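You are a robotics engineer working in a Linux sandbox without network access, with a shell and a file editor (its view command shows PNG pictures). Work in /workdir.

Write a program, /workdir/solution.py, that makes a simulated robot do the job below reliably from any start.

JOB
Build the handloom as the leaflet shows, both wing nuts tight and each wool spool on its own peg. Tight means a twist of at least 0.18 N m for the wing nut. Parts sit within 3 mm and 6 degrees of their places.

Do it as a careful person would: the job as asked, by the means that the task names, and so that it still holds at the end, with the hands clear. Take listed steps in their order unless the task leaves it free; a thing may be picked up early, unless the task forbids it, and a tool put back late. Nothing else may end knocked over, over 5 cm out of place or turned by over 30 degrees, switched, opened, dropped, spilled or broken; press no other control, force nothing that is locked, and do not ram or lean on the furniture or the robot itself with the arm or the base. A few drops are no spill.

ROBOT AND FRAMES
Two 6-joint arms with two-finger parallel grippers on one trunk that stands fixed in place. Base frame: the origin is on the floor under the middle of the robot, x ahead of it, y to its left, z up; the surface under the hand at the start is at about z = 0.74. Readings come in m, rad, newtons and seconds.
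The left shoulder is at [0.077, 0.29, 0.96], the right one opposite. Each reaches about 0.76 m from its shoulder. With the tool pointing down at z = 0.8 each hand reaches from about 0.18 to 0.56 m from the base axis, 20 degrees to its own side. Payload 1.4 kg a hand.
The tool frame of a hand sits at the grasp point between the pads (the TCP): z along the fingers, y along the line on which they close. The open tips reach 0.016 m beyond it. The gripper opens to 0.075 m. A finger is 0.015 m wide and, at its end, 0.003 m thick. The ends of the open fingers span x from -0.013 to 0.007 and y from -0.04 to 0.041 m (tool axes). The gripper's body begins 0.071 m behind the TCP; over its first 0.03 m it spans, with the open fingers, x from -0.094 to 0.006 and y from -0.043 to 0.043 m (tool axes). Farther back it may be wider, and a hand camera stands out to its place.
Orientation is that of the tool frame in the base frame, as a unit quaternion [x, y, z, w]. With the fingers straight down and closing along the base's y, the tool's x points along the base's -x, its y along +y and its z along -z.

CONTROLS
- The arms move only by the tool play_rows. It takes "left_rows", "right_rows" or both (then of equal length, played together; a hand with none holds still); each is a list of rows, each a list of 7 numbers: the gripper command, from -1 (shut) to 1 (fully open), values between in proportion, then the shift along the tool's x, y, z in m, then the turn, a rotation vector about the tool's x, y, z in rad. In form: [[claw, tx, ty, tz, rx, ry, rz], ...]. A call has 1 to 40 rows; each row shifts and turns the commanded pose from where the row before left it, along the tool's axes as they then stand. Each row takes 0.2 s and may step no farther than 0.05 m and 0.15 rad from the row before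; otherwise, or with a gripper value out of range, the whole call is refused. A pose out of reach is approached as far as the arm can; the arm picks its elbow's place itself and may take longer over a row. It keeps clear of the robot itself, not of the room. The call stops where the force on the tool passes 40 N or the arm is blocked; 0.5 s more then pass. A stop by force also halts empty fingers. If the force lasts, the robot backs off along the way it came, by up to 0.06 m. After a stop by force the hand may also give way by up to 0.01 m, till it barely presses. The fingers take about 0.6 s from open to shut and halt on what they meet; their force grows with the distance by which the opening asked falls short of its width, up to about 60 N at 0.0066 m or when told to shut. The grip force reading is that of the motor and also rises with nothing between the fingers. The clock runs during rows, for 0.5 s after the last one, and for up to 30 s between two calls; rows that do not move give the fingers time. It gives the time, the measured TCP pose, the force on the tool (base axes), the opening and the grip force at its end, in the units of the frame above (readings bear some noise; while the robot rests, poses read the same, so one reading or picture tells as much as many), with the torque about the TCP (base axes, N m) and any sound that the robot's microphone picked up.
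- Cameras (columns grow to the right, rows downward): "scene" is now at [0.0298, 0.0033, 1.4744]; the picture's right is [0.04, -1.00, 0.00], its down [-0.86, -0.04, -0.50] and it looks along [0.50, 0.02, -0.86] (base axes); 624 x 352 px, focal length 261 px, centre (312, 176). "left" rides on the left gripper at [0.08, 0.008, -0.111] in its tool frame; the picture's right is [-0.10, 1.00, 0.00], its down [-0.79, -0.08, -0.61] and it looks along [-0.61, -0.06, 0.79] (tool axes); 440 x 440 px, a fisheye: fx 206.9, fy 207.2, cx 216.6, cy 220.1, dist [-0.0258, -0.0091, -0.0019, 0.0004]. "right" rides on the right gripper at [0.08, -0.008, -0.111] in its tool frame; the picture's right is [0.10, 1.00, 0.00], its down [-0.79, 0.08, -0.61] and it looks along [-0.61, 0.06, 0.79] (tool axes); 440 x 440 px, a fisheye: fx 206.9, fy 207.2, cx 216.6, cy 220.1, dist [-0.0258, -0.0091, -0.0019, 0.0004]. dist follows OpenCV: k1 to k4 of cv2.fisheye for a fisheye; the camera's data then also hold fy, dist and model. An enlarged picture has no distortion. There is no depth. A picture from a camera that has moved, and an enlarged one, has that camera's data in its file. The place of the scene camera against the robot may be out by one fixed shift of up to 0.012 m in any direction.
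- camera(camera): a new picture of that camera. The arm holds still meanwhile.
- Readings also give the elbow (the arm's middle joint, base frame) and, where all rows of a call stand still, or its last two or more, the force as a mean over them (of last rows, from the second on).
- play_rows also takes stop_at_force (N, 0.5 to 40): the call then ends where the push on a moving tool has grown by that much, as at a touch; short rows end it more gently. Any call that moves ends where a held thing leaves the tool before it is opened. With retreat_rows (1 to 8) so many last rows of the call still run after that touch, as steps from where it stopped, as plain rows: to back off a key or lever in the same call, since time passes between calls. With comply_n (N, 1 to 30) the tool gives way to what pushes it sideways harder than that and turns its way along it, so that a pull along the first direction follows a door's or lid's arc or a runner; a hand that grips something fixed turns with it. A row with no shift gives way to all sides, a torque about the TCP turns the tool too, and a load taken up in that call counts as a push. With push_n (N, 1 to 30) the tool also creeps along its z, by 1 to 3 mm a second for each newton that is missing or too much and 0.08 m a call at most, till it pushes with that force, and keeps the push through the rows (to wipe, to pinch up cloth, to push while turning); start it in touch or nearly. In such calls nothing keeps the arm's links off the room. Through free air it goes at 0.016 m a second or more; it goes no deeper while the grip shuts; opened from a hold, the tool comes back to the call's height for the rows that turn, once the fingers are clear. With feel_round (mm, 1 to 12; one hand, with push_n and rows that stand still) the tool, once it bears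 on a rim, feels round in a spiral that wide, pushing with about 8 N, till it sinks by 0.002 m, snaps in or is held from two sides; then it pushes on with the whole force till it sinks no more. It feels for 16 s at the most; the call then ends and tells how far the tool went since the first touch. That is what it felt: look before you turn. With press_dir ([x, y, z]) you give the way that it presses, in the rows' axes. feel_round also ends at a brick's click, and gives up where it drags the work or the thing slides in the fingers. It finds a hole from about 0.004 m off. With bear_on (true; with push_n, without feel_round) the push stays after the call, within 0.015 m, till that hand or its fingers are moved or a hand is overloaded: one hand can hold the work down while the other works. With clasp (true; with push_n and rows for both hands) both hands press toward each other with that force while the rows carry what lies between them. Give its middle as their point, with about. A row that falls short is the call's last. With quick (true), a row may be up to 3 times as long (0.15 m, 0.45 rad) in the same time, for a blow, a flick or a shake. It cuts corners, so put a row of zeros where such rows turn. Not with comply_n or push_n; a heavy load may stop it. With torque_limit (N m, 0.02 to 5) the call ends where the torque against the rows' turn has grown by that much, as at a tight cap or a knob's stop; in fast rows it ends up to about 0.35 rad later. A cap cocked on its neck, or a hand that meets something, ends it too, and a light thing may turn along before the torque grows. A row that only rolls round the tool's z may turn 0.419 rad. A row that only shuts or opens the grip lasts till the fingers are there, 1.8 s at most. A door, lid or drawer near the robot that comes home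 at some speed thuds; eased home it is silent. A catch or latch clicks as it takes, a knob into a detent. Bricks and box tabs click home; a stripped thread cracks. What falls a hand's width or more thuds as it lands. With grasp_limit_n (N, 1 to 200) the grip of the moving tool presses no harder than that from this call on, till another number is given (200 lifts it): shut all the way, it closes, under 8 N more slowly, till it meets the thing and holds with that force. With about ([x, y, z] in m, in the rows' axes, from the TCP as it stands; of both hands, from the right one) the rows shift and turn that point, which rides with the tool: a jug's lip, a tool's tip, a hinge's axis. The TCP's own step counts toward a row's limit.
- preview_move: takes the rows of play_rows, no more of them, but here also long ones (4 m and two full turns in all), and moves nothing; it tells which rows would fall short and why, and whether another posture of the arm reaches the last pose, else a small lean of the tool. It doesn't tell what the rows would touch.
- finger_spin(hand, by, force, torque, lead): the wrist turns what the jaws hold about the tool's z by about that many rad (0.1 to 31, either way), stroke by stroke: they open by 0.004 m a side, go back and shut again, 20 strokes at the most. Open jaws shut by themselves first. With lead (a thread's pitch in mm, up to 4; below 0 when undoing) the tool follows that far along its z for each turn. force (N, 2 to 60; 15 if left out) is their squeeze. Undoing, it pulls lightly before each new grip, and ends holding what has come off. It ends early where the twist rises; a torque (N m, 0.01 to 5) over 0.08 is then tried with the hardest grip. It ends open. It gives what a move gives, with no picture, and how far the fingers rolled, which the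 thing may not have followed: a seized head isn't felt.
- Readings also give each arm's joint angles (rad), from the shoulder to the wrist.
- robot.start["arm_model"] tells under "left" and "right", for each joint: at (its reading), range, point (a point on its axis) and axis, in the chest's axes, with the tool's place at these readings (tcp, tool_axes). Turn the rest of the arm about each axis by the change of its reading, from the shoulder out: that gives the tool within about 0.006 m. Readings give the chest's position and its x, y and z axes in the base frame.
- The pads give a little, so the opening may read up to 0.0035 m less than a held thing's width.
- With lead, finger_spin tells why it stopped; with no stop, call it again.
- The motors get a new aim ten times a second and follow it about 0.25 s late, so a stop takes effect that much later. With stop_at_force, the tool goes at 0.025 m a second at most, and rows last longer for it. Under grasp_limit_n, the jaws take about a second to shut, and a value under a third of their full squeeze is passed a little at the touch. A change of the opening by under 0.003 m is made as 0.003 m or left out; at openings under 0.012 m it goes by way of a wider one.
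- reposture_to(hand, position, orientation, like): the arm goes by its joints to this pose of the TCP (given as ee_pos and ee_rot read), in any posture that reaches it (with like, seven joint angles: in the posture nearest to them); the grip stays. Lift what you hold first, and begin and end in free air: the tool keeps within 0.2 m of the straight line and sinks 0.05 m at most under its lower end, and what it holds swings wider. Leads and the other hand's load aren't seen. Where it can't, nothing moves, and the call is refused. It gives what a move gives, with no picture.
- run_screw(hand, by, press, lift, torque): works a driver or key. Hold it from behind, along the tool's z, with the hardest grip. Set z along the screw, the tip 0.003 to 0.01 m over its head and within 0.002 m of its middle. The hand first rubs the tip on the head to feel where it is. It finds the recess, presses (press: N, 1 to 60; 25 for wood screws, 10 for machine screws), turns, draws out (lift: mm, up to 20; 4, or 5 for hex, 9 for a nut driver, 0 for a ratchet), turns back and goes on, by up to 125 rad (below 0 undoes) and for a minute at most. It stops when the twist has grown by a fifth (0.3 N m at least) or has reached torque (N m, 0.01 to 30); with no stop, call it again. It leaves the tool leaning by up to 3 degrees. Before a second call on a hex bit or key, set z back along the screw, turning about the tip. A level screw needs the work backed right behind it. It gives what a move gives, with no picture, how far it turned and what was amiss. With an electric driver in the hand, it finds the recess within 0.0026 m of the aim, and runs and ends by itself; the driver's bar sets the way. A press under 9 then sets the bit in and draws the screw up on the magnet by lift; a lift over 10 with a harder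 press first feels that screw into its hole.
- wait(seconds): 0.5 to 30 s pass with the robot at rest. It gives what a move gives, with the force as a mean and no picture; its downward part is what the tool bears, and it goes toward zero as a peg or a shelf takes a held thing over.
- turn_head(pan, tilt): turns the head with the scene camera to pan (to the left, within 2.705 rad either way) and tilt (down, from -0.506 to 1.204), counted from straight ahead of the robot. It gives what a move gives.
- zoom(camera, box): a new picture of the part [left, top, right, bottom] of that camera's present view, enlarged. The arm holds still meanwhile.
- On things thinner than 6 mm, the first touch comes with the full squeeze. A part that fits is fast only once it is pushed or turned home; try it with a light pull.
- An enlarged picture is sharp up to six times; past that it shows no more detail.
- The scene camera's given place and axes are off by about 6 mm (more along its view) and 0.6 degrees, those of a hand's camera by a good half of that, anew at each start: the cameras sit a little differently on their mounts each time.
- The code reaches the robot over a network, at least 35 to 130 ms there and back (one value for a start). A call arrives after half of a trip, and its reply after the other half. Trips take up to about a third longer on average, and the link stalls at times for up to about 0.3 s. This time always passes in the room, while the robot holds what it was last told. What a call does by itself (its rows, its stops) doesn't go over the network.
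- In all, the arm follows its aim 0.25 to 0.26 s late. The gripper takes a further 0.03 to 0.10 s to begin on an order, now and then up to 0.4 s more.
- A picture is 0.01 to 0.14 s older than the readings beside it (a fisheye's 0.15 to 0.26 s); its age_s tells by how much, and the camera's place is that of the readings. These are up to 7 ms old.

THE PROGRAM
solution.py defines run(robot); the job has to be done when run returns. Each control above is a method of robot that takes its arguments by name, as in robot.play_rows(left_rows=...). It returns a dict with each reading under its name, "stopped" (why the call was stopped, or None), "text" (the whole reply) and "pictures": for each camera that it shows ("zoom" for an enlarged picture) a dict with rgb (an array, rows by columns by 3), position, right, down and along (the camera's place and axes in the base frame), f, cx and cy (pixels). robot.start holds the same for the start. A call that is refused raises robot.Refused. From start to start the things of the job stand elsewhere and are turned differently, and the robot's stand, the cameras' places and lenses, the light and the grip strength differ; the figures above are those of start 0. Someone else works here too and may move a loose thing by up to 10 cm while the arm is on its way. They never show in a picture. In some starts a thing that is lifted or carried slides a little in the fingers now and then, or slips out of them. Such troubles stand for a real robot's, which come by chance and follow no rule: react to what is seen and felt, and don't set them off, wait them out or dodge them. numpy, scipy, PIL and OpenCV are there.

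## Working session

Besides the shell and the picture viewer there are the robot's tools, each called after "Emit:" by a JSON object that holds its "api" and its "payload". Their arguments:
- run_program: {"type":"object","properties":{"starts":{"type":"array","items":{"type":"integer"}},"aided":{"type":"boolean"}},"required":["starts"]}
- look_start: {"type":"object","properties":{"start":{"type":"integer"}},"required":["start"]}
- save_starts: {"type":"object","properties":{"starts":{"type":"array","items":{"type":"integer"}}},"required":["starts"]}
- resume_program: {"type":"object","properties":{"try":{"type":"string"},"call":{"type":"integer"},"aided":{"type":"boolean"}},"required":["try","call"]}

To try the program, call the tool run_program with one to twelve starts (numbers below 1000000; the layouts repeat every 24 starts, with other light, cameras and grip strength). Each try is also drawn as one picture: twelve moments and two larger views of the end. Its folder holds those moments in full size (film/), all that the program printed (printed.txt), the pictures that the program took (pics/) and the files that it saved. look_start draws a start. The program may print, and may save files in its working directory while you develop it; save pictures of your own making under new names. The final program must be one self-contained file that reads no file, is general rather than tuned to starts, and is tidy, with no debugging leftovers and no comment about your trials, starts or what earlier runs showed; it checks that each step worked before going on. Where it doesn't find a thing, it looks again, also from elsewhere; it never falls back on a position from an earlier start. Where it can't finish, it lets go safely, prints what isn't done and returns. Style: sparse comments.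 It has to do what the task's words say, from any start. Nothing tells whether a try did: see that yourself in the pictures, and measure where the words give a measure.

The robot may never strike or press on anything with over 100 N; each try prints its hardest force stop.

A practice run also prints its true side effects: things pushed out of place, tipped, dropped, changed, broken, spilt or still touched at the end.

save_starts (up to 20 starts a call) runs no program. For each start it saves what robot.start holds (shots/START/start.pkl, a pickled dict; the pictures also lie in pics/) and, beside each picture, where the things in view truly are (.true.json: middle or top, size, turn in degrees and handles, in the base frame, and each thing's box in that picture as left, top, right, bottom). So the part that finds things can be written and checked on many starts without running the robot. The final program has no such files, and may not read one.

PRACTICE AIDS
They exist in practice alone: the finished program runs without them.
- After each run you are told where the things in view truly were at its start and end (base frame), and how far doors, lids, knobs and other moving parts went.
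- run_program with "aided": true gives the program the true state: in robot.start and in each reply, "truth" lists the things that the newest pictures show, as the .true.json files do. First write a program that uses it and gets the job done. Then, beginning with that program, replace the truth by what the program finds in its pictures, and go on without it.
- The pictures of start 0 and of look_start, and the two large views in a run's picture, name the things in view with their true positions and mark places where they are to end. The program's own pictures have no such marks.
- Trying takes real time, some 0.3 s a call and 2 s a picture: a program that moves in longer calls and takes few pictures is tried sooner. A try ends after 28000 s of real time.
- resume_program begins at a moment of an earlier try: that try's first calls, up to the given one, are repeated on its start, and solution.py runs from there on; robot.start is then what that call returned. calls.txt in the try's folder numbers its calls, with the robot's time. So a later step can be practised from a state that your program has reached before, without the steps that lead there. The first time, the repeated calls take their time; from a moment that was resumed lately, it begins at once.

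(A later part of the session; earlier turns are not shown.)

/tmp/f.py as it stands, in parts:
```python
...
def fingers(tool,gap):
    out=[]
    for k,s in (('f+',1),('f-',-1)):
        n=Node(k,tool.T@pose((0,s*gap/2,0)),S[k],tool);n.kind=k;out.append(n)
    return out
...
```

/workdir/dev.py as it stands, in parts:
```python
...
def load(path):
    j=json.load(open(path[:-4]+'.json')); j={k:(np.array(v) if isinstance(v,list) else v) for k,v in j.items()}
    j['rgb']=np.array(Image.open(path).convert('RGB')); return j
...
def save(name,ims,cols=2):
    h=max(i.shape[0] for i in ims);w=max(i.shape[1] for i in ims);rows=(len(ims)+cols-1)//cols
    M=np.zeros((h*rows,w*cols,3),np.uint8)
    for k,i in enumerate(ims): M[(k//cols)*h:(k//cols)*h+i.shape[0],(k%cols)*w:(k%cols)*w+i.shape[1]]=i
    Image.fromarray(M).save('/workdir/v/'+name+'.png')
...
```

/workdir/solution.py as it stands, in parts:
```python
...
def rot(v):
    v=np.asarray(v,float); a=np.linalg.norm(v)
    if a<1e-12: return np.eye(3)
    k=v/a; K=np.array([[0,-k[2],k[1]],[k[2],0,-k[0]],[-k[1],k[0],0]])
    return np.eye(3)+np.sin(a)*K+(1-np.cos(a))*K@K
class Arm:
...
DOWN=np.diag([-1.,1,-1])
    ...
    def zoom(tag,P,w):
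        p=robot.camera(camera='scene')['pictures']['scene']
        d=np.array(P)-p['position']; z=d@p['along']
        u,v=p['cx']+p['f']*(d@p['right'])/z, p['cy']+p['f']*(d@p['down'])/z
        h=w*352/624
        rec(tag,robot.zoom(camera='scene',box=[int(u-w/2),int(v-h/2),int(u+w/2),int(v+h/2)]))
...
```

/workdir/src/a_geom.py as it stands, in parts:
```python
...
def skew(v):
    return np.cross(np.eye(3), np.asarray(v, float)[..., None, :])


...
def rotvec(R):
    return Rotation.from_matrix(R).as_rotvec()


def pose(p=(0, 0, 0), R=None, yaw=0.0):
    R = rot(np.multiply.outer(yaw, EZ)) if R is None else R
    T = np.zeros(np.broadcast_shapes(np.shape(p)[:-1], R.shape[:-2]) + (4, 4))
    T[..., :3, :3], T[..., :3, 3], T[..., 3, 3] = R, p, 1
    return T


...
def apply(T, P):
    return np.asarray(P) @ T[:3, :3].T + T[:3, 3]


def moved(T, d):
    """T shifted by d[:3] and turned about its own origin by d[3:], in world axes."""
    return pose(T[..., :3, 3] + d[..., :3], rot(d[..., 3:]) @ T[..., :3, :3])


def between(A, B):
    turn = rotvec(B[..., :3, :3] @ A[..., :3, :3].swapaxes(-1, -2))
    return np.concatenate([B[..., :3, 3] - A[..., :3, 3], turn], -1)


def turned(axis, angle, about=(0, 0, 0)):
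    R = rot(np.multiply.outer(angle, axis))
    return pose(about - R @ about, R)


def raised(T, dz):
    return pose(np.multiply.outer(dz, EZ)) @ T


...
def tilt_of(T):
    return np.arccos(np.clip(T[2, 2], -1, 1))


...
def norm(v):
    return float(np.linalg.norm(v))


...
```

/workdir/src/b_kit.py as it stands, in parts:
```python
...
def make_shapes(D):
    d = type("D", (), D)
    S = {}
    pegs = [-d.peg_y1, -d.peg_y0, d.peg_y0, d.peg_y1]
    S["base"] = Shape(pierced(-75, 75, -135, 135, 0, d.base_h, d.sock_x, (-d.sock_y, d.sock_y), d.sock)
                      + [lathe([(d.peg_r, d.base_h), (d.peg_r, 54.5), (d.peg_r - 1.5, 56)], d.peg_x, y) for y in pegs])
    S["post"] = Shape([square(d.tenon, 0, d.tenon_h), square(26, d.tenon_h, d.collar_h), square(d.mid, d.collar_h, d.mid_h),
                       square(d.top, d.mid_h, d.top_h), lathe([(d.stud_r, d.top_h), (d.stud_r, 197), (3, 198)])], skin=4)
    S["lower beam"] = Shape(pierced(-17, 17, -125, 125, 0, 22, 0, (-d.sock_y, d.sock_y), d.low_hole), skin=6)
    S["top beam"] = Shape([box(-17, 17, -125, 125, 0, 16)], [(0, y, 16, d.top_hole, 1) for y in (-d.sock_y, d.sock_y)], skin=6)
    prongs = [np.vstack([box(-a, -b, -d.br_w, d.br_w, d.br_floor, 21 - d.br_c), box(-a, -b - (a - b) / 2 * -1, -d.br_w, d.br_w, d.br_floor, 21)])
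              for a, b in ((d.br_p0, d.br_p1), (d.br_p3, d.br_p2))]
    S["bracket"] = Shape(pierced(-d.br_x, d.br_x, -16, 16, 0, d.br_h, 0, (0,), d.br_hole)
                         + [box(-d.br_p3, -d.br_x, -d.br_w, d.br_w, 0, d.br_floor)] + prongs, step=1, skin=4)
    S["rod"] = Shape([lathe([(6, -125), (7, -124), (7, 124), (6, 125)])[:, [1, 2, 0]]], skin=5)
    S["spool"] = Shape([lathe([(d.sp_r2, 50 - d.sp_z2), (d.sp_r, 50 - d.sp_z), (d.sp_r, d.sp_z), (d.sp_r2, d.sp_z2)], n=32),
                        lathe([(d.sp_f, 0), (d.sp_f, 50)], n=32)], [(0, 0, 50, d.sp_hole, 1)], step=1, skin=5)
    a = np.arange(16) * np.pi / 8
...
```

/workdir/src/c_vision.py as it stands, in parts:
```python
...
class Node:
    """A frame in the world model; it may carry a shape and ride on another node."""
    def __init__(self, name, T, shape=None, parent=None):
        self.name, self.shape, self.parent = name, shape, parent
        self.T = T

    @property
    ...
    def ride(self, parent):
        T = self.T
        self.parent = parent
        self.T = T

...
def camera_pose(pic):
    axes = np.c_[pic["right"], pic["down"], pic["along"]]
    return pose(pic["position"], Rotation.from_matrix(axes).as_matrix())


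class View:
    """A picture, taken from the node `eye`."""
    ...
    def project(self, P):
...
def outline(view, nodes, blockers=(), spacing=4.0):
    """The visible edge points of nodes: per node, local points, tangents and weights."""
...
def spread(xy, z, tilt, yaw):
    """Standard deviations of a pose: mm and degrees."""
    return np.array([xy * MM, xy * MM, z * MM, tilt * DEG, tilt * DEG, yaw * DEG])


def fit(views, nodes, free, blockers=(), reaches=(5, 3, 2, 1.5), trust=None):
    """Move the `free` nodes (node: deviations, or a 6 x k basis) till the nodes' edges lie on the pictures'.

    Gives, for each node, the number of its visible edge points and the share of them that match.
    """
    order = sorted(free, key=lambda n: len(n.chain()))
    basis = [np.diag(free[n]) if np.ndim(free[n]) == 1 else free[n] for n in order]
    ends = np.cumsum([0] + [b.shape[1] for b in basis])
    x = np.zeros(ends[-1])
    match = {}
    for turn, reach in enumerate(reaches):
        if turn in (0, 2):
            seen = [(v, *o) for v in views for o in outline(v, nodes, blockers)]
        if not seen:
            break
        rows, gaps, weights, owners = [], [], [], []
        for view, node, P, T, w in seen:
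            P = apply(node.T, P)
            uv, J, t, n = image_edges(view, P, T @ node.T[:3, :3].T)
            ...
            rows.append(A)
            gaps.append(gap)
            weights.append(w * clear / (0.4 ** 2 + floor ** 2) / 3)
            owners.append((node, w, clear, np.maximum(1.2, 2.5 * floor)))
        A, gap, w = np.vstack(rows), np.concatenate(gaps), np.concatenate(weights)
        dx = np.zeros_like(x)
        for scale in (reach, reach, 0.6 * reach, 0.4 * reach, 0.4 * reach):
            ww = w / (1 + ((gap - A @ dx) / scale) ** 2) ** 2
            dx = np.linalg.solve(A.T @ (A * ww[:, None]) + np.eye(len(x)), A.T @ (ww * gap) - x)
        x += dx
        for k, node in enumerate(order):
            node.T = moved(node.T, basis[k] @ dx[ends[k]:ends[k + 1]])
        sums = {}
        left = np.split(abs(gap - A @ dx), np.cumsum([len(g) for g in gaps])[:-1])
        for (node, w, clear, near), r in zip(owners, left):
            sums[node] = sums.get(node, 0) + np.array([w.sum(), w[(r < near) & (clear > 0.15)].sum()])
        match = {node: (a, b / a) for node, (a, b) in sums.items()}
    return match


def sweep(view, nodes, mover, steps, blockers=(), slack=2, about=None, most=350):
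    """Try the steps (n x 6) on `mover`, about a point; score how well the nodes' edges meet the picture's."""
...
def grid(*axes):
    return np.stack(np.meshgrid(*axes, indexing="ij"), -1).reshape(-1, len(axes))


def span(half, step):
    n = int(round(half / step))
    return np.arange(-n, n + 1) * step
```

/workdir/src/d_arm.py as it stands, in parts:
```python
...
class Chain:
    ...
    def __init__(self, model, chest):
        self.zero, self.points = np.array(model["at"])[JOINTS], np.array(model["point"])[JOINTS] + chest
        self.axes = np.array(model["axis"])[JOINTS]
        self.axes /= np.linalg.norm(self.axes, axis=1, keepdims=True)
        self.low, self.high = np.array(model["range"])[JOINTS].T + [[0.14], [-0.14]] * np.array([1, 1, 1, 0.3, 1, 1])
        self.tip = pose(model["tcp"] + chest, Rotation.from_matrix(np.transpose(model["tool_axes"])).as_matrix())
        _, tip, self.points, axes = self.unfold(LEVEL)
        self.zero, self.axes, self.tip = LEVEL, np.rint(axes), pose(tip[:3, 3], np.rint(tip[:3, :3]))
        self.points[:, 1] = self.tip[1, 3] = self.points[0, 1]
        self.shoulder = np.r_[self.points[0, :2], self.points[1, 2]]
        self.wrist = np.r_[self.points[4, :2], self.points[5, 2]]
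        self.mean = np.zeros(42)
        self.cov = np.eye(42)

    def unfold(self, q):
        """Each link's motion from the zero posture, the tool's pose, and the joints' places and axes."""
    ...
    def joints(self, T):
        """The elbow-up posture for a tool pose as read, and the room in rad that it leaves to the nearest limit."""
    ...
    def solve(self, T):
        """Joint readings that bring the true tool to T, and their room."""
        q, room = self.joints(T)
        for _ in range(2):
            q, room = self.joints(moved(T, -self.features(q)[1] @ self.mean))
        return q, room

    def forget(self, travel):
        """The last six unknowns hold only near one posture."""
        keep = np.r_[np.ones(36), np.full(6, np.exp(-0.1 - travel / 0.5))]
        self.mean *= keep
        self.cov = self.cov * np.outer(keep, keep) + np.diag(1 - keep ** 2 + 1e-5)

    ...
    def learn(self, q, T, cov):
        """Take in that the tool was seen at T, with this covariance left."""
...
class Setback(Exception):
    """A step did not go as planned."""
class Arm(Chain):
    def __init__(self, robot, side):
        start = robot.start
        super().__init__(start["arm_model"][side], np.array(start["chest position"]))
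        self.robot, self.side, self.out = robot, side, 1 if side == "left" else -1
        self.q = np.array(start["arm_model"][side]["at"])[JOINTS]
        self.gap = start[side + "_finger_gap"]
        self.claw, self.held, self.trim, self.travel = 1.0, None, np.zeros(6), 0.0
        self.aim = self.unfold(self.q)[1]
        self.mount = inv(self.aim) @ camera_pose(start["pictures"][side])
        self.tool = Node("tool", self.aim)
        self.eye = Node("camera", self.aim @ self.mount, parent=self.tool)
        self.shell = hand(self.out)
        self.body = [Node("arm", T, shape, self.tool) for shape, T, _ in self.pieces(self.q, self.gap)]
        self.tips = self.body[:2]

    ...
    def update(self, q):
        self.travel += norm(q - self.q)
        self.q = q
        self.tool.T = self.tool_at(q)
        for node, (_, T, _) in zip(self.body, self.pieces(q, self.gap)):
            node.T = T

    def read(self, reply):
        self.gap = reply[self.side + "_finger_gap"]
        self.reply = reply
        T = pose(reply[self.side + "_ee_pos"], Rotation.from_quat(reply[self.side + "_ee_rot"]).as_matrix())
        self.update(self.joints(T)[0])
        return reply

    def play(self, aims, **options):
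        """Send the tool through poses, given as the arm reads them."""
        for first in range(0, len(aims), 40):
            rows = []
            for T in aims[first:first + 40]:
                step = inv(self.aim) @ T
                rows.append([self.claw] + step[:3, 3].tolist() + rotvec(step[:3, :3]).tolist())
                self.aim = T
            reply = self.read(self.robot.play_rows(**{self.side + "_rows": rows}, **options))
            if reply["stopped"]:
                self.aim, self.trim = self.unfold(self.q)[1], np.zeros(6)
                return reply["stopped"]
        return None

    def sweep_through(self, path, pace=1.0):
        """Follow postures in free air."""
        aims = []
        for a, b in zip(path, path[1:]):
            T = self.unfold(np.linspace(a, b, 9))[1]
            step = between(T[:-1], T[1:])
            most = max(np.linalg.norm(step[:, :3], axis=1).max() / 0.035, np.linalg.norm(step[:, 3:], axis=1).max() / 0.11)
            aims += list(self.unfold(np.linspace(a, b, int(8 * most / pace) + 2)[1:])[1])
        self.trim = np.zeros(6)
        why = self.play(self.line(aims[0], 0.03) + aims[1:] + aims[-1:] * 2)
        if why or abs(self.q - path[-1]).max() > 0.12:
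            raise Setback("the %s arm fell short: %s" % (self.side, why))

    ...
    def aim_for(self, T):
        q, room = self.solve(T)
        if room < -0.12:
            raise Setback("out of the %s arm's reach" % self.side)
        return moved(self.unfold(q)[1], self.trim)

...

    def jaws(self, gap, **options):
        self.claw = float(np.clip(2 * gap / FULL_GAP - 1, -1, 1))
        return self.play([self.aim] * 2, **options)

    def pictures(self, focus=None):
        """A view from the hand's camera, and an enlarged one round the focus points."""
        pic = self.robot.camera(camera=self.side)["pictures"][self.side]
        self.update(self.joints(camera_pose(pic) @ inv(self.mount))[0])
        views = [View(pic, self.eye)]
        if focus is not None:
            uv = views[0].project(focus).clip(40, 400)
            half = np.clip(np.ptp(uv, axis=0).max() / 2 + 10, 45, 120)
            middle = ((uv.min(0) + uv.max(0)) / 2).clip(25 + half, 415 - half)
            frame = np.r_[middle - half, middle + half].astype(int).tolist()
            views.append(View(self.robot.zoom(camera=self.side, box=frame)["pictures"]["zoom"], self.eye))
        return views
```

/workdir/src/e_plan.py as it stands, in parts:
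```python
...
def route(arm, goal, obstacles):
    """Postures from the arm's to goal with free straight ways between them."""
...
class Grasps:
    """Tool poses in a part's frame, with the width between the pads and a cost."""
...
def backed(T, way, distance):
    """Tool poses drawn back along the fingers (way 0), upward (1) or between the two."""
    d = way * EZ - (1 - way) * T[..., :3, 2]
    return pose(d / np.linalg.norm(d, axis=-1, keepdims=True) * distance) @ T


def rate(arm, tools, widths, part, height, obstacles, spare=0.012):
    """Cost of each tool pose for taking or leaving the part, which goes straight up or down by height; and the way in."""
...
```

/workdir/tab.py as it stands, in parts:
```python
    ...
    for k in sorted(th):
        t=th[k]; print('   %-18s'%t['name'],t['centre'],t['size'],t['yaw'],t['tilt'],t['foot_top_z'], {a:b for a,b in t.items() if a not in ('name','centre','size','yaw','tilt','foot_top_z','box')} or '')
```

```bash
cd /workdir; python3 - <<'EOF'
import re
p='src/c_vision.py';s=open(p).read()
s=s.replace('''    Gives, for each node, the number of its visible edge points and the share of them that match.
    """''','''    Each node seen gets the number of its visible edge points and the share that match; gives the free ones' covariances.
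    """''')
s=s.replace('''    match = {}
    for turn, reach''','''    H = np.eye(len(x))
    for node in nodes:
        node.points = node.match = 0.0
    for turn, reach''')
s=s.replace('''            dx = np.linalg.solve(A.T @ (A * ww[:, None]) + np.eye(len(x)), A.T @ (ww * gap) - x)''','''            H = A.T @ (A * ww[:, None]) + np.eye(len(x))
            dx = np.linalg.solve(H, A.T @ (ww * gap) - x)''')
s=s.replace('''        match = {node: (a, b / a) for node, (a, b) in sums.items()}
    return match
''','''        for node, (points, good) in sums.items():
            node.points, node.match = points, good / points
    cov = np.linalg.inv(H)
    return {node: b @ cov[i:j, i:j] @ b.T for node, b, i, j in zip(order, basis, ends, ends[1:])}


def agreement(nodes):
    return sum(n.points * n.match for n in nodes) / (sum(n.points for n in nodes) + 10)


def freedom(frame, node, sizes):
    """A basis for the node's motion along and about the axes of a frame, in mm and degrees."""
    R, arm = frame[:3, :3], node.p - frame[:3, 3]
    return np.block([[R * MM, -skew(arm) @ R * DEG], [0 * R, R * DEG]]) * sizes
''')
s=s.replace('''        self.name, self.shape, self.parent = name, shape, parent
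        self.T = T
''','''        self.name, self.shape, self.parent = name, shape, parent
        self.T, self.points, self.match = T, 0.0, 0.0
''')
open(p,'w').write(s)

p='src/d_arm.py';s=open(p).read()
s=s.replace("self.claw, self.held, self.trim, self.travel = 1.0, None, np.zeros(6), 0.0","self.claw, self.held, self.travel = 1.0, None, 0.0")
s=s.replace("self.aim, self.trim = self.unfold(self.q)[1], np.zeros(6)","self.aim = self.unfold(self.q)[1]")
s=s.replace("        self.trim = np.zeros(6)\n","")
s=s.replace("return moved(self.unfold(q)[1], self.trim)","return self.unfold(q)[1]")
i=s.index("    def pictures(self")
s=s[:i]+'''    def pictures(self, *foci):
        """A view from the hand's camera, and an enlarged one round each set of points."""
        pic = self.robot.camera(camera=self.side)["pictures"][self.side]
        self.update(self.joints(camera_pose(pic) @ inv(self.mount))[0])
        views = [View(pic, self.eye)]
        for focus in foci:
            uv = views[0].project(focus).clip(40, 400)
            half = np.clip(np.ptp(uv, axis=0).max() / 2 + 10, 45, 120)
            middle = ((uv.min(0) + uv.max(0)) / 2).clip(25 + half, 415 - half)
            frame = np.r_[middle - half, middle + half].astype(int).tolist()
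            views.append(View(self.robot.zoom(camera=self.side, box=frame)["pictures"]["zoom"], self.eye))
        return views
'''
open(p,'w').write(s)
EOF
cat runs/013_start0/calls.txt | head -20; ls runs/013_start0 runs/013_start0/pics | head -30; ./py - <<'EOF'
import pickle
L=pickle.load(open('/workdir/runs/013_start0/log.pkl','rb'))
for t,r in L[1:3]:
    print(t,{k:(v if k not in('pictures',) else list(v)) for k,v in r.items() if k!='truth'})
print(L[0][1]['arm_model']['right'])
EOF
```

```text
1 2.0 s reposture_to
2 3.7 s reposture_to
3 5.0 s turn_head
4 6.3 s reposture_to
5 7.6 s reposture_to
6 9.0 s play_rows
7 9.1 s camera
8 9.2 s zoom
9 9.2 s camera
10 9.3 s zoom
11 9.4 s camera
12 11.1 s play_rows
13 11.2 s camera
14 11.3 s zoom
15 11.3 s camera
16 11.4 s zoom
17 11.5 s camera
18 12.8 s reposture_to
19 14.6 s play_rows
20 14.7 s camera
runs/013_start0:
calls.txt
film
film.png
log.pkl
pics
printed.txt
solution.py

runs/013_start0/pics:
000_left.json
000_left.png
000_right.json
000_right.png
000_scene.json
000_scene.png
008_scene.json
008_scene.png
009_zoom.json
009_zoom.png
010_scene.json
010_scene.png
011_zoom.json
011_zoom.png
012_right.json
012_right.png
014_scene.json
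014_scene.png
015_zoom.json
015_zoom.png
('read', 45, 1) {'stopped': None, 'text': "time_s: 9.0\nleft_ee_pos: [0.1206, 0.6011, 0.9997]\nleft_ee_rot: [-0.564, 0.826, 0.006, 0.002]\nleft_force: [-0.8, -5.3, -2.6]\nleft_mean force: [-0.32, -4.31, -2.53]\nleft_moment: [0.07, 0.0, 0.03]\nleft_finger_gap: 0.075\nleft_grasp_force: 0.1\nleft_joint angles: [-1.349, 0.297, 0.0, 1.403, 1.429, 1.576, -0.148]\nleft_elbow: [0.0811, 0.395, 1.2128]\nright_ee_pos: [0.3976, 0.0297, 1.1103]\nright_ee_rot: [-0.271, 0.652, 0.653, 0.274]\nright_force: [-4.6, -1.8, -0.7]\nright_mean force: [-4.69, -1.87, -0.84]\nright_moment: [0.0, 0.0, -0.04]\nright_finger_gap: 0.075\nright_grasp_force: 0.0\nright_joint angles: [0.417, 0.258, 0.0, 1.852, -0.545, 0.421, 0.784]\nright_elbow: [0.1401, -0.2639, 1.2149]\nright joints allow a turn about the tool's z of: [1.222, -2.793]\nchest position: [0.0001, -0.0001, 0.96]\nchest axes: [[1.0, 0.0, 0.0], [0.0, 1.0, 0.0], [0.0, 0.0, 1.0]]\nhead pan, tilt: [-0.002, 0.75]", 'time_s': 9.0, 'left_ee_pos': [0.1206, 0.6011, 0.9997], 'left_ee_rot': [-0.564, 0.826, 0.006, 0.002], 'left_force': [-0.8, -5.3, -2.6], 'left_mean force': [-0.32, -4.31, -2.53], 'left_moment': [0.07, 0.0, 0.03], 'left_finger_gap': 0.075, 'left_grasp_force': 0.1, 'left_joint angles': [-1.349, 0.297, 0.0, 1.403, 1.429, 1.576, -0.148], 'left_elbow': [0.0811, 0.395, 1.2128], 'right_ee_pos': [0.3976, 0.0297, 1.1103], 'right_ee_rot': [-0.271, 0.652, 0.653, 0.274], 'right_force': [-4.6, -1.8, -0.7], 'right_mean force': [-4.69, -1.87, -0.84], 'right_moment': [0.0, 0.0, -0.04], 'right_finger_gap': 0.075, 'right_grasp_force': 0.0, 'right_joint angles': [0.417, 0.258, 0.0, 1.852, -0.545, 0.421, 0.784], 'right_elbow': [0.1401, -0.2639, 1.2149], "right joints allow a turn about the tool's z of": [1.222, -2.793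], 'chest position': [0.0001, -0.0001, 0.96], 'chest axes': [[1.0, 0.0, 0.0], [0.0, 1.0, 0.0], [0.0, 0.0, 1.0]], 'head pan, tilt': [-0.002, 0.75], 'pictures': []}
('tip', 45, 1) {'stopped': None, 'text': '6.00 times; it has an f, cx and cy of its own', '6.00 times; it has an f, cx and cy of its own': '', 'pictures': ['zoom']}
{'at': [0.7751, 0.31433, 0.0, 1.35979, 1.45368, 1.57603, 0.77266], 'range': [[-2.58309, 3.01942], [-1.53589, 2.05949], [0.0, 0.0], [0.03491, 3.05433], [-1.53589, 1.53589], [0.03491, 3.10669], [-2.05949, 2.05949]], 'point': [[0.06, -0.3, -0.0409], [0.0743, -0.286, 0.0], [0.0743, -0.286, 0.0], [0.1326, -0.2289, 0.2511], [0.3111, -0.054, 0.2855], [0.34, -0.0257, 0.212], [0.3123, -0.0531, 0.1762]], 'axis': [[0.0, 0.0, 1.0], [-0.6998, 0.7143, 0.0], [0.0, 0.0, 0.0], [-0.6998, 0.7143, 0.0], [-0.6998, 0.7143, 0.0], [-0.7143, -0.6998, -0.0139], [0.0136, 0.006, -0.9999]], 'slides': [False, False, False, False, False, False, False], 'tcp': [0.2701, -0.0524, 0.0446], 'tool_axes': [[-0.9999, -0.0025, -0.0136], [-0.0026, 1.0, 0.0059], [0.0136, 0.006, -0.9999]]}
```

```bash
cd /workdir; cat > src/f_cell.py <<'EOF'


# ---------------------------------------------------------------- the workplace, as the hands see it

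class Part(Node):
    def __init__(self, name, kind, T):
        super().__init__(name, T, SHAPES[kind])
        self.kind, self.slot = kind, None

    def corners(self):
        return apply(self.T, self.shape.corners)


class Cell:
    def __init__(self, robot):
        self.robot = robot
        self.arms = [Arm(robot, side) for side in ("left", "right")]
        self.solid = [Node("stand", np.eye(4), STAND), Node("table", np.eye(4), TABLETOP)]
        self.marks, self.parts = [], []

    def obstacles(self, arm, *but):
        other = self.arms[arm is self.arms[0]]
        return [n for n in self.solid + self.marks + self.parts + other.body if n is not arm.held and n not in but]

    def blockers(self):
        return self.marks + self.parts + [n for arm in self.arms for n in arm.body]

    def calibrate(self, arm):
        """Find how the camera sits on the hand, from its view of the fingers."""
        basis = np.diag(spread(2.5, 2.5, 0.4, 0.4))
        for gap in (0.06, 0.016):
            arm.jaws(gap, rows=5)
            tips = np.vstack([apply(n.T, n.shape.corners[:16]) for n in arm.tips])
            views = arm.pictures(tips)
            if gap > 0.05:
                steps = grid(span(7, 0.7), span(7, 0.7), span(9, 3), [0], [0], [0]) @ freedom(arm.eye.T, arm.eye, 1).T
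                arm.eye.T = moved(arm.eye.T, steps[sweep(views[0], arm.tips, arm.eye, steps, arm.body, 1).argmax()])
            cov = fit(views, arm.tips, {arm.eye: basis}, arm.body, (4, 3, 2, 1.5))[arm.eye]
            basis = np.linalg.cholesky(4 * cov)

    def look(self, arm, foci=(), free=None):
        """Fix the hand's pose against the things in view, together with that of the free things."""
        views = arm.pictures(*foci)
        free, blockers = dict(free or {}), self.blockers()
        arm.forget()
        doubt = arm.doubt(arm.q)
        marks = [n for n in self.marks + self.parts if n.parent is not arm.tool]
        blur = norm(doubt[3:]) / DEG + norm(doubt[:3]) / 0.25 / DEG
        if blur > 1:
            wide = min(2 * blur, 9)
            steps = grid([0], [0], [0], span(wide, 0.4), span(wide, 0.4), span(0.7 * wide, 1.5)) @ freedom(arm.eye.T, arm.eye, 1).T
            best = steps[sweep(views[0], marks, arm.tool, steps, blockers, 2, arm.eye.p).argmax()]
            arm.tool.T = turned(best[3:], 1, arm.eye.p) @ arm.tool.T
        free[arm.tool] = doubt
        nodes = self.marks + self.parts
        trust = {n: 0.5 * MM for n in nodes if n not in free and n is not self.base}
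        fit(views[:1], nodes, free, blockers, (5, 3), trust)
        cov = fit(views, nodes, free, blockers, (4, 3, 2, 1.5), trust)
        if agreement(marks) < 0.4:
            arm.update(arm.q)
            raise Setback("the %s camera does not show what it should" % arm.side)
        arm.learn(arm.q, arm.tool.T, cov[arm.tool])
        arm.update(arm.q)
        return views

    def travel(self, arm, T):
        q, room = arm.solve(T)
        if room < -0.1:
            raise Setback("out of the %s arm's reach" % arm.side)
        arm.sweep_through(route(arm, q, self.obstacles(arm)))

    def park(self, arm):
        self.travel(arm, pose((0.12, 0.6 * arm.out, 1.0), yaw=1.2 * arm.out) @ DOWN)

    def tour(self, arm):
        """Learn the arm's errors from a few places high over the tray."""
        self.calibrate(arm)
        for x, y, z, yaw, lean in ((0.30, 0.3, 1.03, -10, 5), (0.40, 0.12, 1.06, -50, 25), (0.36, 0.30, 0.99, -70, 10)):
            self.travel(arm, pose((x, self.base.p[1] + y * arm.out, z), yaw=yaw * DEG * arm.out) @ turned(EY, -lean * DEG) @ DOWN)
            self.look(arm)
EOF
cat > src/g_parts.py <<'EOF'


# ---------------------------------------------------------------- how the parts are held and where they go

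LEANS = np.arange(-20, 66, 7.5)


def low(z, lean):
    return z + 2.4 * abs(np.sin(2 * lean * DEG))


def yaws(n):
    return turned(EZ, np.arange(n) * 2 * np.pi / n)


GRASPS = {
    "post": Grasps([((0, 0, 150), 0, a, 15, abs(a - 25) / 100) for a in np.arange(-20, 81, 10)]),
    "lower beam": Grasps([((0, y, low(9, a)), yaw, a, 34, (y / 90) ** 2) for y in range(-105, 106, 15) for yaw in (90, -90) for a in LEANS]),
    "top beam": Grasps([((0, y, low(6, a)), yaw, a, 34, (y / 90) ** 2) for y in range(-75, 76, 25) for yaw in (90, -90) for a in LEANS]),
    "bracket": Grasps([((0, 0, low(8, a)), yaw, a, 32, 0) for yaw in (0, 180) for a in LEANS],
                      [((-47, 0, low(10, a)), yaw, a, 16, 1) for yaw in (0, 180) for a in LEANS]),
    "rod": Grasps([((0, y, low(-1, a)), 90, a, 14, (y / 70) ** 2) for y in range(-60, 61, 20) for a in LEANS]),
    "spool": Grasps([((0, 0, z), 0, a, 35.4, abs(z - 30) / 40) for z in (28, 36) for a in LEANS]),
    "nut": Grasps([((0, 0, low(7.6, a)), 0, a, 17, 0) for a in LEANS]),
}
SAME = {
    "post": yaws(4), "lower beam": yaws(1), "top beam": yaws(1), "bracket": yaws(1), "spool": yaws(24), "nut": yaws(2),
    "rod": (turned(EY, span(45, 15) * DEG)[:, None] @ yaws(2)).reshape(-1, 4, 4),
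}


class Slot:
    """A part's place on the base, the heights above it at which it threads on, and the points that must line up."""

    def __init__(self, name, kind, place, gates, keys=((0, 0, 0),)):
        self.name, self.kind, self.place = name, kind, np.array(place) * MM
        self.gates, self.keys = np.array(gates) * MM, np.array(keys) * MM
        self.part = None


def leaflet_steps():
    sides = (("right", -100), ("left", 100))
    ends = ((0, -100, 0), (0, 100, 0))
    corners = ((-8, -8, 0), (8, 8, 0))
    return ([Slot(side + " post", "post", (40, y, 4), [(20, 0.35)], corners) for side, y in sides[::-1]]
            + [Slot("lower beam", "lower beam", (40, 0, 38), [(164, 2), (134, 1.5), (70, 0.7)], ends)]
            + [Slot(side + " bracket", "bracket", (40, y, 108), [(94, 1.5), (64, 0.45)], corners) for side, y in sides]
            + [Slot("heddle rod", "rod", (5, 0, 121), [(15, 0.8)], ends), Slot("top beam", "top beam", (40, 0, 172), [(30, 0.7)], ends)]
            + [Slot(side + " wing nut", "nut", (40, y, 188), [(14, 0.4)]) for side, y in sides[::-1]]
            + [Slot(colour + " spool", "spool", (-47, y, 24), [(32, 0.6)])
               for colour, y in (("orange", -99), ("cream", -33), ("blue", 33), ("red", 99))])
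EOF
cat > src/h_job.py <<'EOF'


# ---------------------------------------------------------------- taking and setting parts

ON_TABLE = spread(2, 0.2, 0.3, 3)


class Job(Cell):
    def __init__(self, robot):
        super().__init__(robot)
        self.slots = leaflet_steps()

    def goal(self, slot):
        return self.base.T @ pose(slot.place)

    def options(self, arm, part, places, height):
        """For each grasp, the cost of using it at the best of the part's equivalent poses, that pose and the way in."""
        grasps = GRASPS[part.kind]
        tools = (places[:, None] @ grasps.T).reshape(-1, 4, 4)
        cost, way = rate(arm, tools, np.tile(grasps.width, len(places)), Node("ghost", places[0], part.shape), height,
                         self.obstacles(arm, part))
        cost, way = cost.reshape(len(places), -1), way.reshape(len(places), -1)
        best = cost.argmin(0), np.arange(len(grasps.T))
        return cost[best], places[best[0]], way[best]

    def choose(self, slot):
        plans = []
        for part in self.parts:
            if part.kind == slot.kind and part.slot is None and (part.kind != "spool" or part.name == slot.name):
                for arm in self.arms:
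                    put = self.options(arm, part, self.goal(slot) @ (yaws(24) if slot.kind == "nut" else SAME[slot.kind]), slot.gates[0, 0] + 0.01)
                    take = self.options(arm, part, part.T @ SAME[slot.kind], 0.04)
                    cost = put[0] + take[0] + GRASPS[slot.kind].cost
                    i = cost.argmin()
                    plans.append((cost[i], arm, part, i, take[1][i], take[2][i], put[1][i], put[2][i]))
        plan = min(plans, key=lambda p: p[0])
        if not np.isfinite(plan[0]):
            raise Setback("no way to bring the %s" % slot.name)
        return plan[1:]

    def steer(self, arm, where, keys, close, look, tries=8):
        """Move and look till the key points, which ride with the tool, are where they would be with the tool at where()."""
        for _ in range(tries):
            arm.glide(where(), shiver=2.2)
            arm.settle()
            look()
            miss = apply(where(), keys) - apply(arm.tool.T, keys)
            if np.linalg.norm(miss * [1, 1, 0.4], axis=1).max() < close:
                return True
        return False

    def take(self, arm, part, i, seat, way):
        grasps = GRASPS[part.kind]
        part.T, grasp, width = seat, grasps.T[i], grasps.width[i]
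        arm.jaws(width + 0.012)
        self.travel(arm, backed(part.T @ grasp, way, BACK_OFF))
        look = lambda: self.look(arm, [apply(part.T @ grasp, [[-0.02, -0.03, 0], [0.02, 0.03, 0.02]])], {part: ON_TABLE})
        look()
        for distance, close in ((0.025, 1.5), (0, 1.0)):
            self.steer(arm, lambda: backed(part.T @ grasp, way, distance), [PAD], close * MM, look, 4)
        arm.jaws(0, grasp_limit_n=25 if part.kind == "spool" else 200, rows=6)
        if abs(arm.gap - width + 1.5 * MM) > 3.5 * MM:
            raise Setback("the %s is not in the fingers" % part.name)
        slid = inv(grasp) @ inv(part.T) @ arm.tool.T
        part.ride(arm.tool)
        part.local = inv(grasp @ pose(slid[:3, 3] * [1, 0, 1], rot(rotvec(slid[:3, :3]) * EY)))
        arm.held, arm.hold = part, part.local
        arm.glide(raised(arm.tool.T, 0.04), shiver=1.5)

    def in_hand(self, arm):
        arm.held.local = arm.hold
        return {arm.held: freedom(arm.tool.T @ pose(PAD), arm.held, [1, 0.5, 1, 0.7, 1.5, 0.7])}

    def put(self, arm, slot, seat, way):
        part = arm.held
        seat = inv(self.base.T) @ seat
        at = lambda dz: lambda: raised(self.base.T @ seat, dz) @ inv(part.local)
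        keys = lambda: apply(part.local, slot.keys)

        def look():
            spots = apply(part.T, slot.keys)
            spots = spots if np.ptp(spots, axis=0).max() > 0.1 else spots.mean(0)[None]
            free = {self.base: spread(0.5, 0.05, 0.05, 0.3), **self.in_hand(arm)}
            self.look(arm, [p + box(-15, 15, -15, 15, -15, 20) * MM for p in spots], free)

        self.travel(arm, at(slot.gates[0, 0] + 0.02)())
        look()
        for height, close in slot.gates:
            for attempt in range(6):
                self.steer(arm, at(height + 0.003), keys(), close, look)
                arm.glide(at(height - 0.005)(), step=0.001, shiver=1.6, rest=4)
                look()
                above = (apply(part.T, slot.keys) - apply(self.base.T @ seat, slot.keys))[:, 2].max()
                self.note("gate", height, above)
                if above < height - 0.002:
                    break
            else:
                raise Setback("the %s does not go on" % part.name)
        arm.glide(at(-0.002)(), step=0.004, shiver=1.6, rest=4)
        look()
        self.note("down", (part.p - apply(self.base.T, slot.place)))
        self.release(arm, way)
        part.T = self.base.T @ seat
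        part.ride(self.base)
        part.slot, slot.part = slot, part
        self.look(arm, [part.corners()], {self.base: spread(1, 0.05, 0.05, 0.5), part: spread(1, 1, 1, 2)})

    def release(self, arm, way):
        part, arm.held = arm.held, None
        part.ride(None)
        arm.jaws(arm.gap + 0.014, rows=4)
        arm.glide(backed(arm.tool.T, way, BACK_OFF), step=0.006, shiver=1.5, rest=2)

    def fill(self, slot):
        arm, part, i, seat, way, place, way_out = self.choose(slot)
        self.note("plan", arm.side, part.name, apply(GRASPS[part.kind].T[i], PAD), GRASPS[part.kind].T[i][:3, 2], way, way_out)
        self.take(arm, part, i, seat, way)
        self.put(arm, slot, place, way_out)
        self.park(arm)
EOF
python3 - <<'EOF'
p='/workdir/src/d_arm.py';s=open(p).read()
s=s.replace('''    def forget(self, travel):
        """The last six unknowns hold only near one posture."""
        keep = np.r_[np.ones(36), np.full(6, np.exp(-0.1 - travel / 0.5))]
''','''    def forget(self):
        """The last six unknowns hold only near one posture."""
        keep = np.r_[np.ones(36), np.full(6, np.exp(-0.1 - self.travel / 0.5))]
        self.travel = 0.0
''')
s=s.replace("        self.cov = np.eye(42)\n","        self.cov, self.travel = np.eye(42), 0.0\n")
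s=s.replace("self.claw, self.held, self.travel = 1.0, None, 0.0","self.claw, self.held, self.hold = 1.0, None, None")
s=s.replace('''    def jaws(self, gap, **options):''','''    def settle(self, share=0.7):
        """After a shiver, what is left between aim and reading is sag or an error in the aim: count it in."""
        self.aim = moved(self.aim, share * between(self.aim, self.unfold(self.q)[1]))

    def jaws(self, gap, rows=3, **options):''')
s=s.replace("return self.play([self.aim] * 2, **options)","return self.play([self.aim] * rows, **options)")
open(p,'w').write(s)
EOF
cat > hook.py <<'EOF'

# ======================= development hooks (never in the final file)
import pickle, time, traceback, os, sys
from PIL import Image
np.set_printoptions(precision=2,suppress=True,linewidth=200)
LOG=[None]
def log(*a):
    if LOG[0] is None: LOG[0]=open('log.txt','w')
    print(ROBOT[0].calls,*[(x*1e3 if isinstance(x,(np.ndarray,np.floating)) else x) for x in a],file=LOG[0],flush=True)
ROBOT=[None]
class Proxy:
    def __init__(s,r,calls=0): s.r=r;s.start=r.start;s.Refused=r.Refused;s.calls=calls;s.truth=r.start.get('truth');s.last=None
    def __getattr__(s,k):
        if k.startswith('__'): raise AttributeError(k)
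        def f(**kw):
            out=getattr(s.r,k)(**kw);s.calls+=1
            if out.get('truth'): s.truth=out['truth']
            if k not in('camera','zoom'): s.last=out
            if out.get('stopped'): log('STOPPED',k,out['stopped'])
            for line in out['text'].split('\n'):
                if any(w in line for w in('sound','heard','thud','click','crack')): log('SOUND',line)
            return out
        return f
def draw(view,nodes,blockers=(),scale=1.5,spacing=3):
    im=cv2.resize(view.rgb.astype(np.uint8),None,fx=scale,fy=scale,interpolation=cv2.INTER_CUBIC)
    for node,P,T,w in outline(view,nodes,blockers,spacing):
        uv=(view.project(apply(node.T,P))+0.5)*scale-0.5
        for (u,v),k in zip(uv,w): cv2.circle(im,(int(round(u*16)),int(round(v*16))),11,(0,255,0) if k==1 else (255,0,255),-1,cv2.LINE_AA,4)
    return im
class Pk(pickle.Pickler):
    def persistent_id(s,o):
        if isinstance(o,Proxy): return ('robot',)
        if isinstance(o,Shape):
            for k,v in SHAPES.items():
                if v is o: return ('shape',k)
        if isinstance(o,type) and globals().get(o.__name__) is o and o.__module__==Job.__module__: return ('cls',o.__name__)
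class Un(pickle.Unpickler):
    def persistent_load(s,p): return ROBOT[0] if p[0]=='robot' else SHAPES[p[1]] if p[0]=='shape' else globals()[p[1]]
def flat(o,memo):
    if isinstance(o,Proxy): return ('robot',)
    if isinstance(o,Shape):
        for k,v in SHAPES.items():
            if v is o: return ('shape',k)
    if isinstance(o,(Node,Cell,Chain,Slot,Shape)):
        if id(o) not in memo:
            memo[id(o)]=None;memo[id(o)]=(type(o).__name__,{k:flat(v,memo) for k,v in o.__dict__.items() if k!='reply'})
        return ('obj',id(o))
    if isinstance(o,(list,tuple)): return ('list',[flat(x,memo) for x in o])
    if isinstance(o,dict): return ('dict',[(flat(k,memo),flat(v,memo)) for k,v in o.items()])
    return ('val',o)
def unflat(root,memo):
    made={i:object.__new__(globals()[c]) for i,(c,_) in memo.items()}
    def u(x):
        t=x[0]
        return ROBOT[0] if t=='robot' else SHAPES[x[1]] if t=='shape' else made[x[1]] if t=='obj' else [u(y) for y in x[1]] if t=='list' else {u(a):u(b) for a,b in x[1]} if t=='dict' else x[1]
    for i,(c,d) in memo.items(): made[i].__dict__.update({k:u(v) for k,v in d.items()})
    return u(root)
def checkpoint(job,tag=''):
    memo={};root=flat(job,memo);pickle.dump((root,memo,ROBOT[0].calls),open('ck%d.pkl'%ROBOT[0].calls,'wb'));log('CHECKPOINT',tag)
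def restore(path):
    root,memo,calls=pickle.load(open(path,'rb'));ROBOT[0].calls=calls;return unflat(root,memo)
def kind_of(n): return ([k for k in ('post','lower beam','top beam','bracket','rod','spool','nut') if k in n]+[None])[0]
def truth_pose(t):
    k=kind_of(t['name']);x,y,z=t['centre'];a=(t['yaw']+90)*DEG
    T=pose((x,y,z if k=='rod' else t['foot_top_z'][0]),yaw=a-(np.pi/2 if k=='nut' else 0))
    return T@pose((0.017,0,0)) if k=='bracket' else T
def truth_world(job,things):
    S=SHAPES;rod=[t for t in things if 'rod' in t['name']][0];b=np.array(rod['centre'])-[0.075,-0.319,0.015]
    job.tray=Node('tray',pose(b+[0.075,0,-0.006]),S['tray']);job.base=Node('base',pose(b),S['base'])
    job.marks=[job.tray,Node('rim',job.tray.T,S['rim'],job.tray),job.base]
    job.solid.append(Node('leaflet',pose(b+[0.285,0.015,-0.006]),S['leaflet']))
    job.parts=[Part(t['name'].replace(' wool',''),kind_of(t['name']),truth_pose(t)) for t in things if kind_of(t['name'])]
def truth_of(part):
    c=apply(part.T,part.shape.middle);ts=[t for t in (ROBOT[0].truth or []) if kind_of(t['name'])==part.kind]
    if not ts: return 'no truth'
    t=min(ts,key=lambda t:norm(c-t['centre']));return 'est-true %s tilt %.1f/%s'%((c-t['centre'])*1e3,tilt_of(part.T)/DEG,t['tilt'])
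SAVE=dict(pics=True,raw=False)
_look=Cell.look
def look(self,arm,foci=(),free=None,**kw):
    t0=time.time();got=[];old=arm.pictures;q=arm.q;before={n:n.T for n in (free or {})};pre=[]
    def pics(*f):
        v=old(*f);got.extend(v);pre.append(arm.tool.T);return v
    arm.pictures=pics
    try: return _look(self,arm,foci,free,**kw)
    finally:
        del arm.pictures
        if got:
            d=between(pre[0],arm.tool.T);n=ROBOT[0].calls
            txt=' | '.join('%s %d/%.2f d%s'%(k.name,k.points,k.match,(lambda e:np.r_[e[:3]*1e3,e[3:]/DEG].round(1))(between(T,k.T))) for k,T in before.items())
            log('look',arm.side[0],'agree %.2f'%agreement(self.marks+self.parts),'tool',str(np.r_[d[:3]*1e3,d[3:]/DEG].round(1)),txt,truth_of(arm.held) if arm.held else '','%.1fs'%(time.time()-t0))
            if SAVE['pics']:
                os.makedirs('o',exist_ok=True)
                Image.fromarray(np.hstack([draw(v,self.marks+self.parts+arm.tips,self.blockers()) for v in got])).save('o/%04d.jpg'%n,quality=85)
            if SAVE['raw']:
                os.makedirs('raw',exist_ok=True);memo={};root=flat((self,arm,[{k:(v.astype(np.uint8) if k=='rgb' else v) for k,v in w.__dict__.items() if k!='maps'} for w in got]),memo)
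                for i,(c,dd) in memo.items():
                    if c=='Arm': dd.pop('pictures',None)
                pickle.dump((root,memo),open('raw/%04d.pkl'%n,'wb'))
Cell.look=look
Cell.note=lambda self,*a:log(*a)
_glide=Arm.glide
def glide(self,T,**kw):
    try: return _glide(self,T,**kw)
    finally:
        d=between(T,self.tool.T);r=self.reply
        log('  glide',self.side[0],'miss',str(np.r_[d[:3]*1e3,d[3:]/DEG].round(1)),'F',r.get(self.side+'_mean force',r[self.side+'_force']),'gap %.1f'%(self.gap*1e3))
Arm.glide=glide
def begin(robot,ck=None):
    ROBOT[0]=Proxy(robot)
    if ck: return restore(ck)
    job=Job(ROBOT[0]);truth_world(job,robot.start['truth']);return job
def guarded(f):
    def run(robot):
        try: f(robot)
        except Exception as e:
            log(traceback.format_exc());print('EXC',repr(e))
    return run
EOF
cat > mk.sh <<'EOF'
#!/bin/bash
# mk.sh [experiment.py]: solution.py = src + hooks + experiment
cd /workdir; if [ -n "$1" ]; then cat src/*.py hook.py $1 > solution.py; else cat src/*.py > solution.py; fi; python3 -m py_compile solution.py && wc -l solution.py
EOF
chmod +x mk.sh; mkdir -p x; cat > x/e1.py <<'EOF'
@guarded
def run(robot):
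    job=begin(robot);SAVE['raw']=True
    for arm in job.arms:
        robot_=job.robot
        arm.read(robot_.reposture_to(hand=arm.side,position=[0.12,0.6*arm.out,1.0],orientation=[-arm.out*np.sin(0.6),np.cos(0.6),0,0]))
        arm.aim=pose((0.12,0.6*arm.out,1.0),yaw=1.2*arm.out)@DOWN
    for arm in job.arms:
        job.tour(arm);job.park(arm)
        log('mount',between(arm.mount,arm.eye.local))
    checkpoint(job,'toured')
    for slot in job.slots[:2]:
        job.fill(slot);checkpoint(job,slot.name)
EOF
./mk.sh x/e1.py
```

```text
1215 solution.py
```

Emit:
{"api": "run_program", "payload": {"starts": [0], "aided": true}}

```text
start 0: the program ran to its end; ended at 12 s after 10 calls; force stops 0; side effects: none; picture: runs/014_start0/film.png
truly, at the start (base frame, m): loom post middle [0.454, -0.19, 0.846], turned -90.0 degrees; forked bracket middle [0.488, 0.186, 0.756], turned -136.0 degrees; loom post middle [0.526, -0.19, 0.846], turned -90.0 degrees; forked bracket middle [0.446, 0.342, 0.756], turned 96.0 degrees; thick lower beam middle [0.528, 0.01, 0.765], turned -90.0 degrees; heddle rod middle [0.405, -0.309, 0.761], turned 0.0 degrees; dark top beam middle [0.458, 0.01, 0.762], turned -90.0 degrees; red wool spool middle [0.417, 0.285, 0.771], turned -95.0 degrees; blue wool spool middle [0.287, 0.35, 0.771], turned 112.0 degrees; cream wool spool middle [0.527, 0.345, 0.771], turned -80.0 degrees; orange wool spool middle [0.316, 0.278, 0.771], turned 155.0 degrees; wing nut middle [0.269, -0.184, 0.756], turned 97.0 degrees; wing nut middle [0.337, -0.199, 0.756], turned -147.0 degrees; loom base middle [0.33, 0.01, 0.774], turned -90.0 degrees; blue tray middle [0.405, 0.01, 0.753], turned -90.0 degrees; loom leaflet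 middle [0.71, 0.019, 0.873], turned -91.0 degrees
truly, at the end (base frame, m): loom post middle [0.454, -0.19, 0.846], turned -90.0 degrees; forked bracket middle [0.488, 0.186, 0.756], turned -136.0 degrees; loom post middle [0.526, -0.19, 0.846], turned -90.0 degrees; forked bracket middle [0.446, 0.342, 0.756], turned 96.0 degrees; thick lower beam middle [0.528, 0.01, 0.765], turned -90.0 degrees; heddle rod middle [0.405, -0.309, 0.761], turned 0.0 degrees; dark top beam middle [0.458, 0.01, 0.762], turned -90.0 degrees; red wool spool middle [0.417, 0.285, 0.771], turned -95.0 degrees; blue wool spool middle [0.287, 0.35, 0.771], turned 112.0 degrees; cream wool spool middle [0.527, 0.345, 0.771], turned -80.0 degrees; orange wool spool middle [0.316, 0.278, 0.771], turned 155.0 degrees; wing nut middle [0.269, -0.184, 0.756], turned 97.0 degrees; wing nut middle [0.337, -0.199, 0.756], turned -147.0 degrees; loom base middle [0.33, 0.01, 0.774], turned -90.0 degrees; blue tray middle [0.405, 0.01, 0.753], turned -90.0 degrees
EXC Setback('the left camera does not show what it should')
```

```bash
cd /workdir; cat runs/014_start0/log.txt; ls runs/014_start0/o
```

```text
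10 look l agree 0.00 tool [0. 0. 0. 0. 0. 0.]   0.8s
10 Traceback (most recent call last):
  File "solution.py", line 1199, in run
    try: f(robot)
         ~^^^^^^^
  File "solution.py", line 1211, in run
    job.tour(arm);job.park(arm)
    ~~~~~~~~^^^^^
  File "solution.py", line 915, in tour
    self.look(arm)
    ~~~~~~~~~^^^^^
  File "solution.py", line 1169, in look
    try: return _look(self,arm,foci,free,**kw)
                ~~~~~^^^^^^^^^^^^^^^^^^^^^^^^^
  File "solution.py", line 896, in look
    raise Setback("the %s camera does not show what it should" % arm.side)
<run_path>.Setback: the left camera does not show what it should

0010.jpg
```

View /workdir/runs/014_start0/o/0010.jpg

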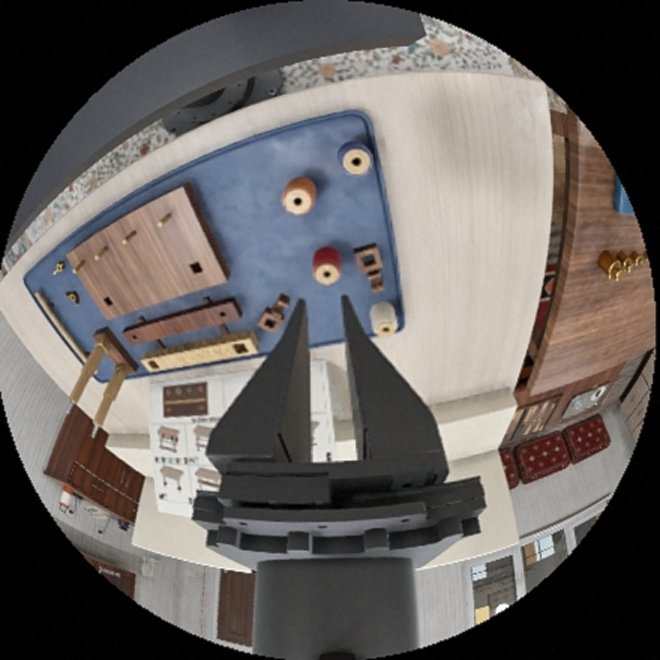

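```bash
cd /workdir; python3 - <<'EOF'
p='/workdir/src/f_cell.py';s=open(p).read()
s=s.replace('''    def blockers(self):
        return self.marks + self.parts + [n for arm in self.arms for n in arm.body]
''','''    def blockers(self, own=None):
        return self.marks + self.parts + [n for arm in self.arms for n in (arm.body[:5] if arm is own else arm.body)]
''')
s=s.replace("arm.body, 1).argmax()","arm.body[:4], 1).argmax()").replace("{arm.eye: basis}, arm.body,","{arm.eye: basis}, arm.body[:4],")
s=s.replace("dict(free or {}), self.blockers()","dict(free or {}), self.blockers(arm)")
open(p,'w').write(s)
p='/workdir/hook.py';s=open(p).read()
s=s.replace("self.blockers())","self.blockers(arm))")
open(p,'w').write(s)
EOF
./mk.sh x/e1.py
```

```text
1215 solution.py
```

Emit:
{"api": "run_program", "payload": {"starts": [0], "aided": true}}

```text
start 0: the program ran to its end; ended at 345 s after 282 calls; force stops 0; side effects: lm post0 is still touched; picture: runs/015_start0/film.png
truly, at the start (base frame, m): loom post middle [0.454, -0.19, 0.846], turned -90.0 degrees; forked bracket middle [0.488, 0.186, 0.756], turned -136.0 degrees; loom post middle [0.526, -0.19, 0.846], turned -90.0 degrees; forked bracket middle [0.446, 0.342, 0.756], turned 96.0 degrees; thick lower beam middle [0.528, 0.01, 0.765], turned -90.0 degrees; heddle rod middle [0.405, -0.309, 0.761], turned 0.0 degrees; dark top beam middle [0.458, 0.01, 0.762], turned -90.0 degrees; red wool spool middle [0.417, 0.285, 0.771], turned -95.0 degrees; blue wool spool middle [0.287, 0.35, 0.771], turned 112.0 degrees; cream wool spool middle [0.527, 0.345, 0.771], turned -80.0 degrees; orange wool spool middle [0.316, 0.278, 0.771], turned 155.0 degrees; wing nut middle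 [0.269, -0.184, 0.756], turned 97.0 degrees; wing nut middle [0.337, -0.199, 0.756], turned -147.0 degrees; loom base middle [0.33, 0.01, 0.774], turned -90.0 degrees; blue tray middle [0.405, 0.01, 0.753], turned -90.0 degrees; loom leaflet middle [0.71, 0.019, 0.873], turned -91.0 degrees
truly, at the end (base frame, m): loom post middle [0.371, -0.09, 0.871], turned 0.0 degrees; forked bracket middle [0.488, 0.185, 0.756], turned -136.0 degrees; loom post middle [0.37, 0.11, 0.851], turned 0.0 degrees; forked bracket middle [0.446, 0.342, 0.756], turned 96.0 degrees; thick lower beam middle [0.528, 0.01, 0.765], turned -90.0 degrees; heddle rod middle [0.405, -0.309, 0.761], turned 0.0 degrees; dark top beam middle [0.458, 0.01, 0.762], turned -90.0 degrees; red wool spool middle [0.417, 0.285, 0.771], turned -95.0 degrees; blue wool spool middle [0.287, 0.35, 0.771], turned 112.0 degrees; cream wool spool middle [0.527, 0.345, 0.771], turned -80.0 degrees; orange wool spool middle [0.316, 0.278, 0.771], turned 155.0 degrees; wing nut middle [0.269, -0.184, 0.756], turned 97.0 degrees; wing nut middle [0.337, -0.199, 0.756], turned -147.0 degrees; loom base middle [0.33, 0.01, 0.774], turned -90.0 degrees; blue tray middle [0.405, 0.01, 0.753], turned -90.0 degrees; loom leaflet middle [0.71, 0.019, 0.873], turned -91.0 degrees
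EXC Setback('the loom post does not go on')
```

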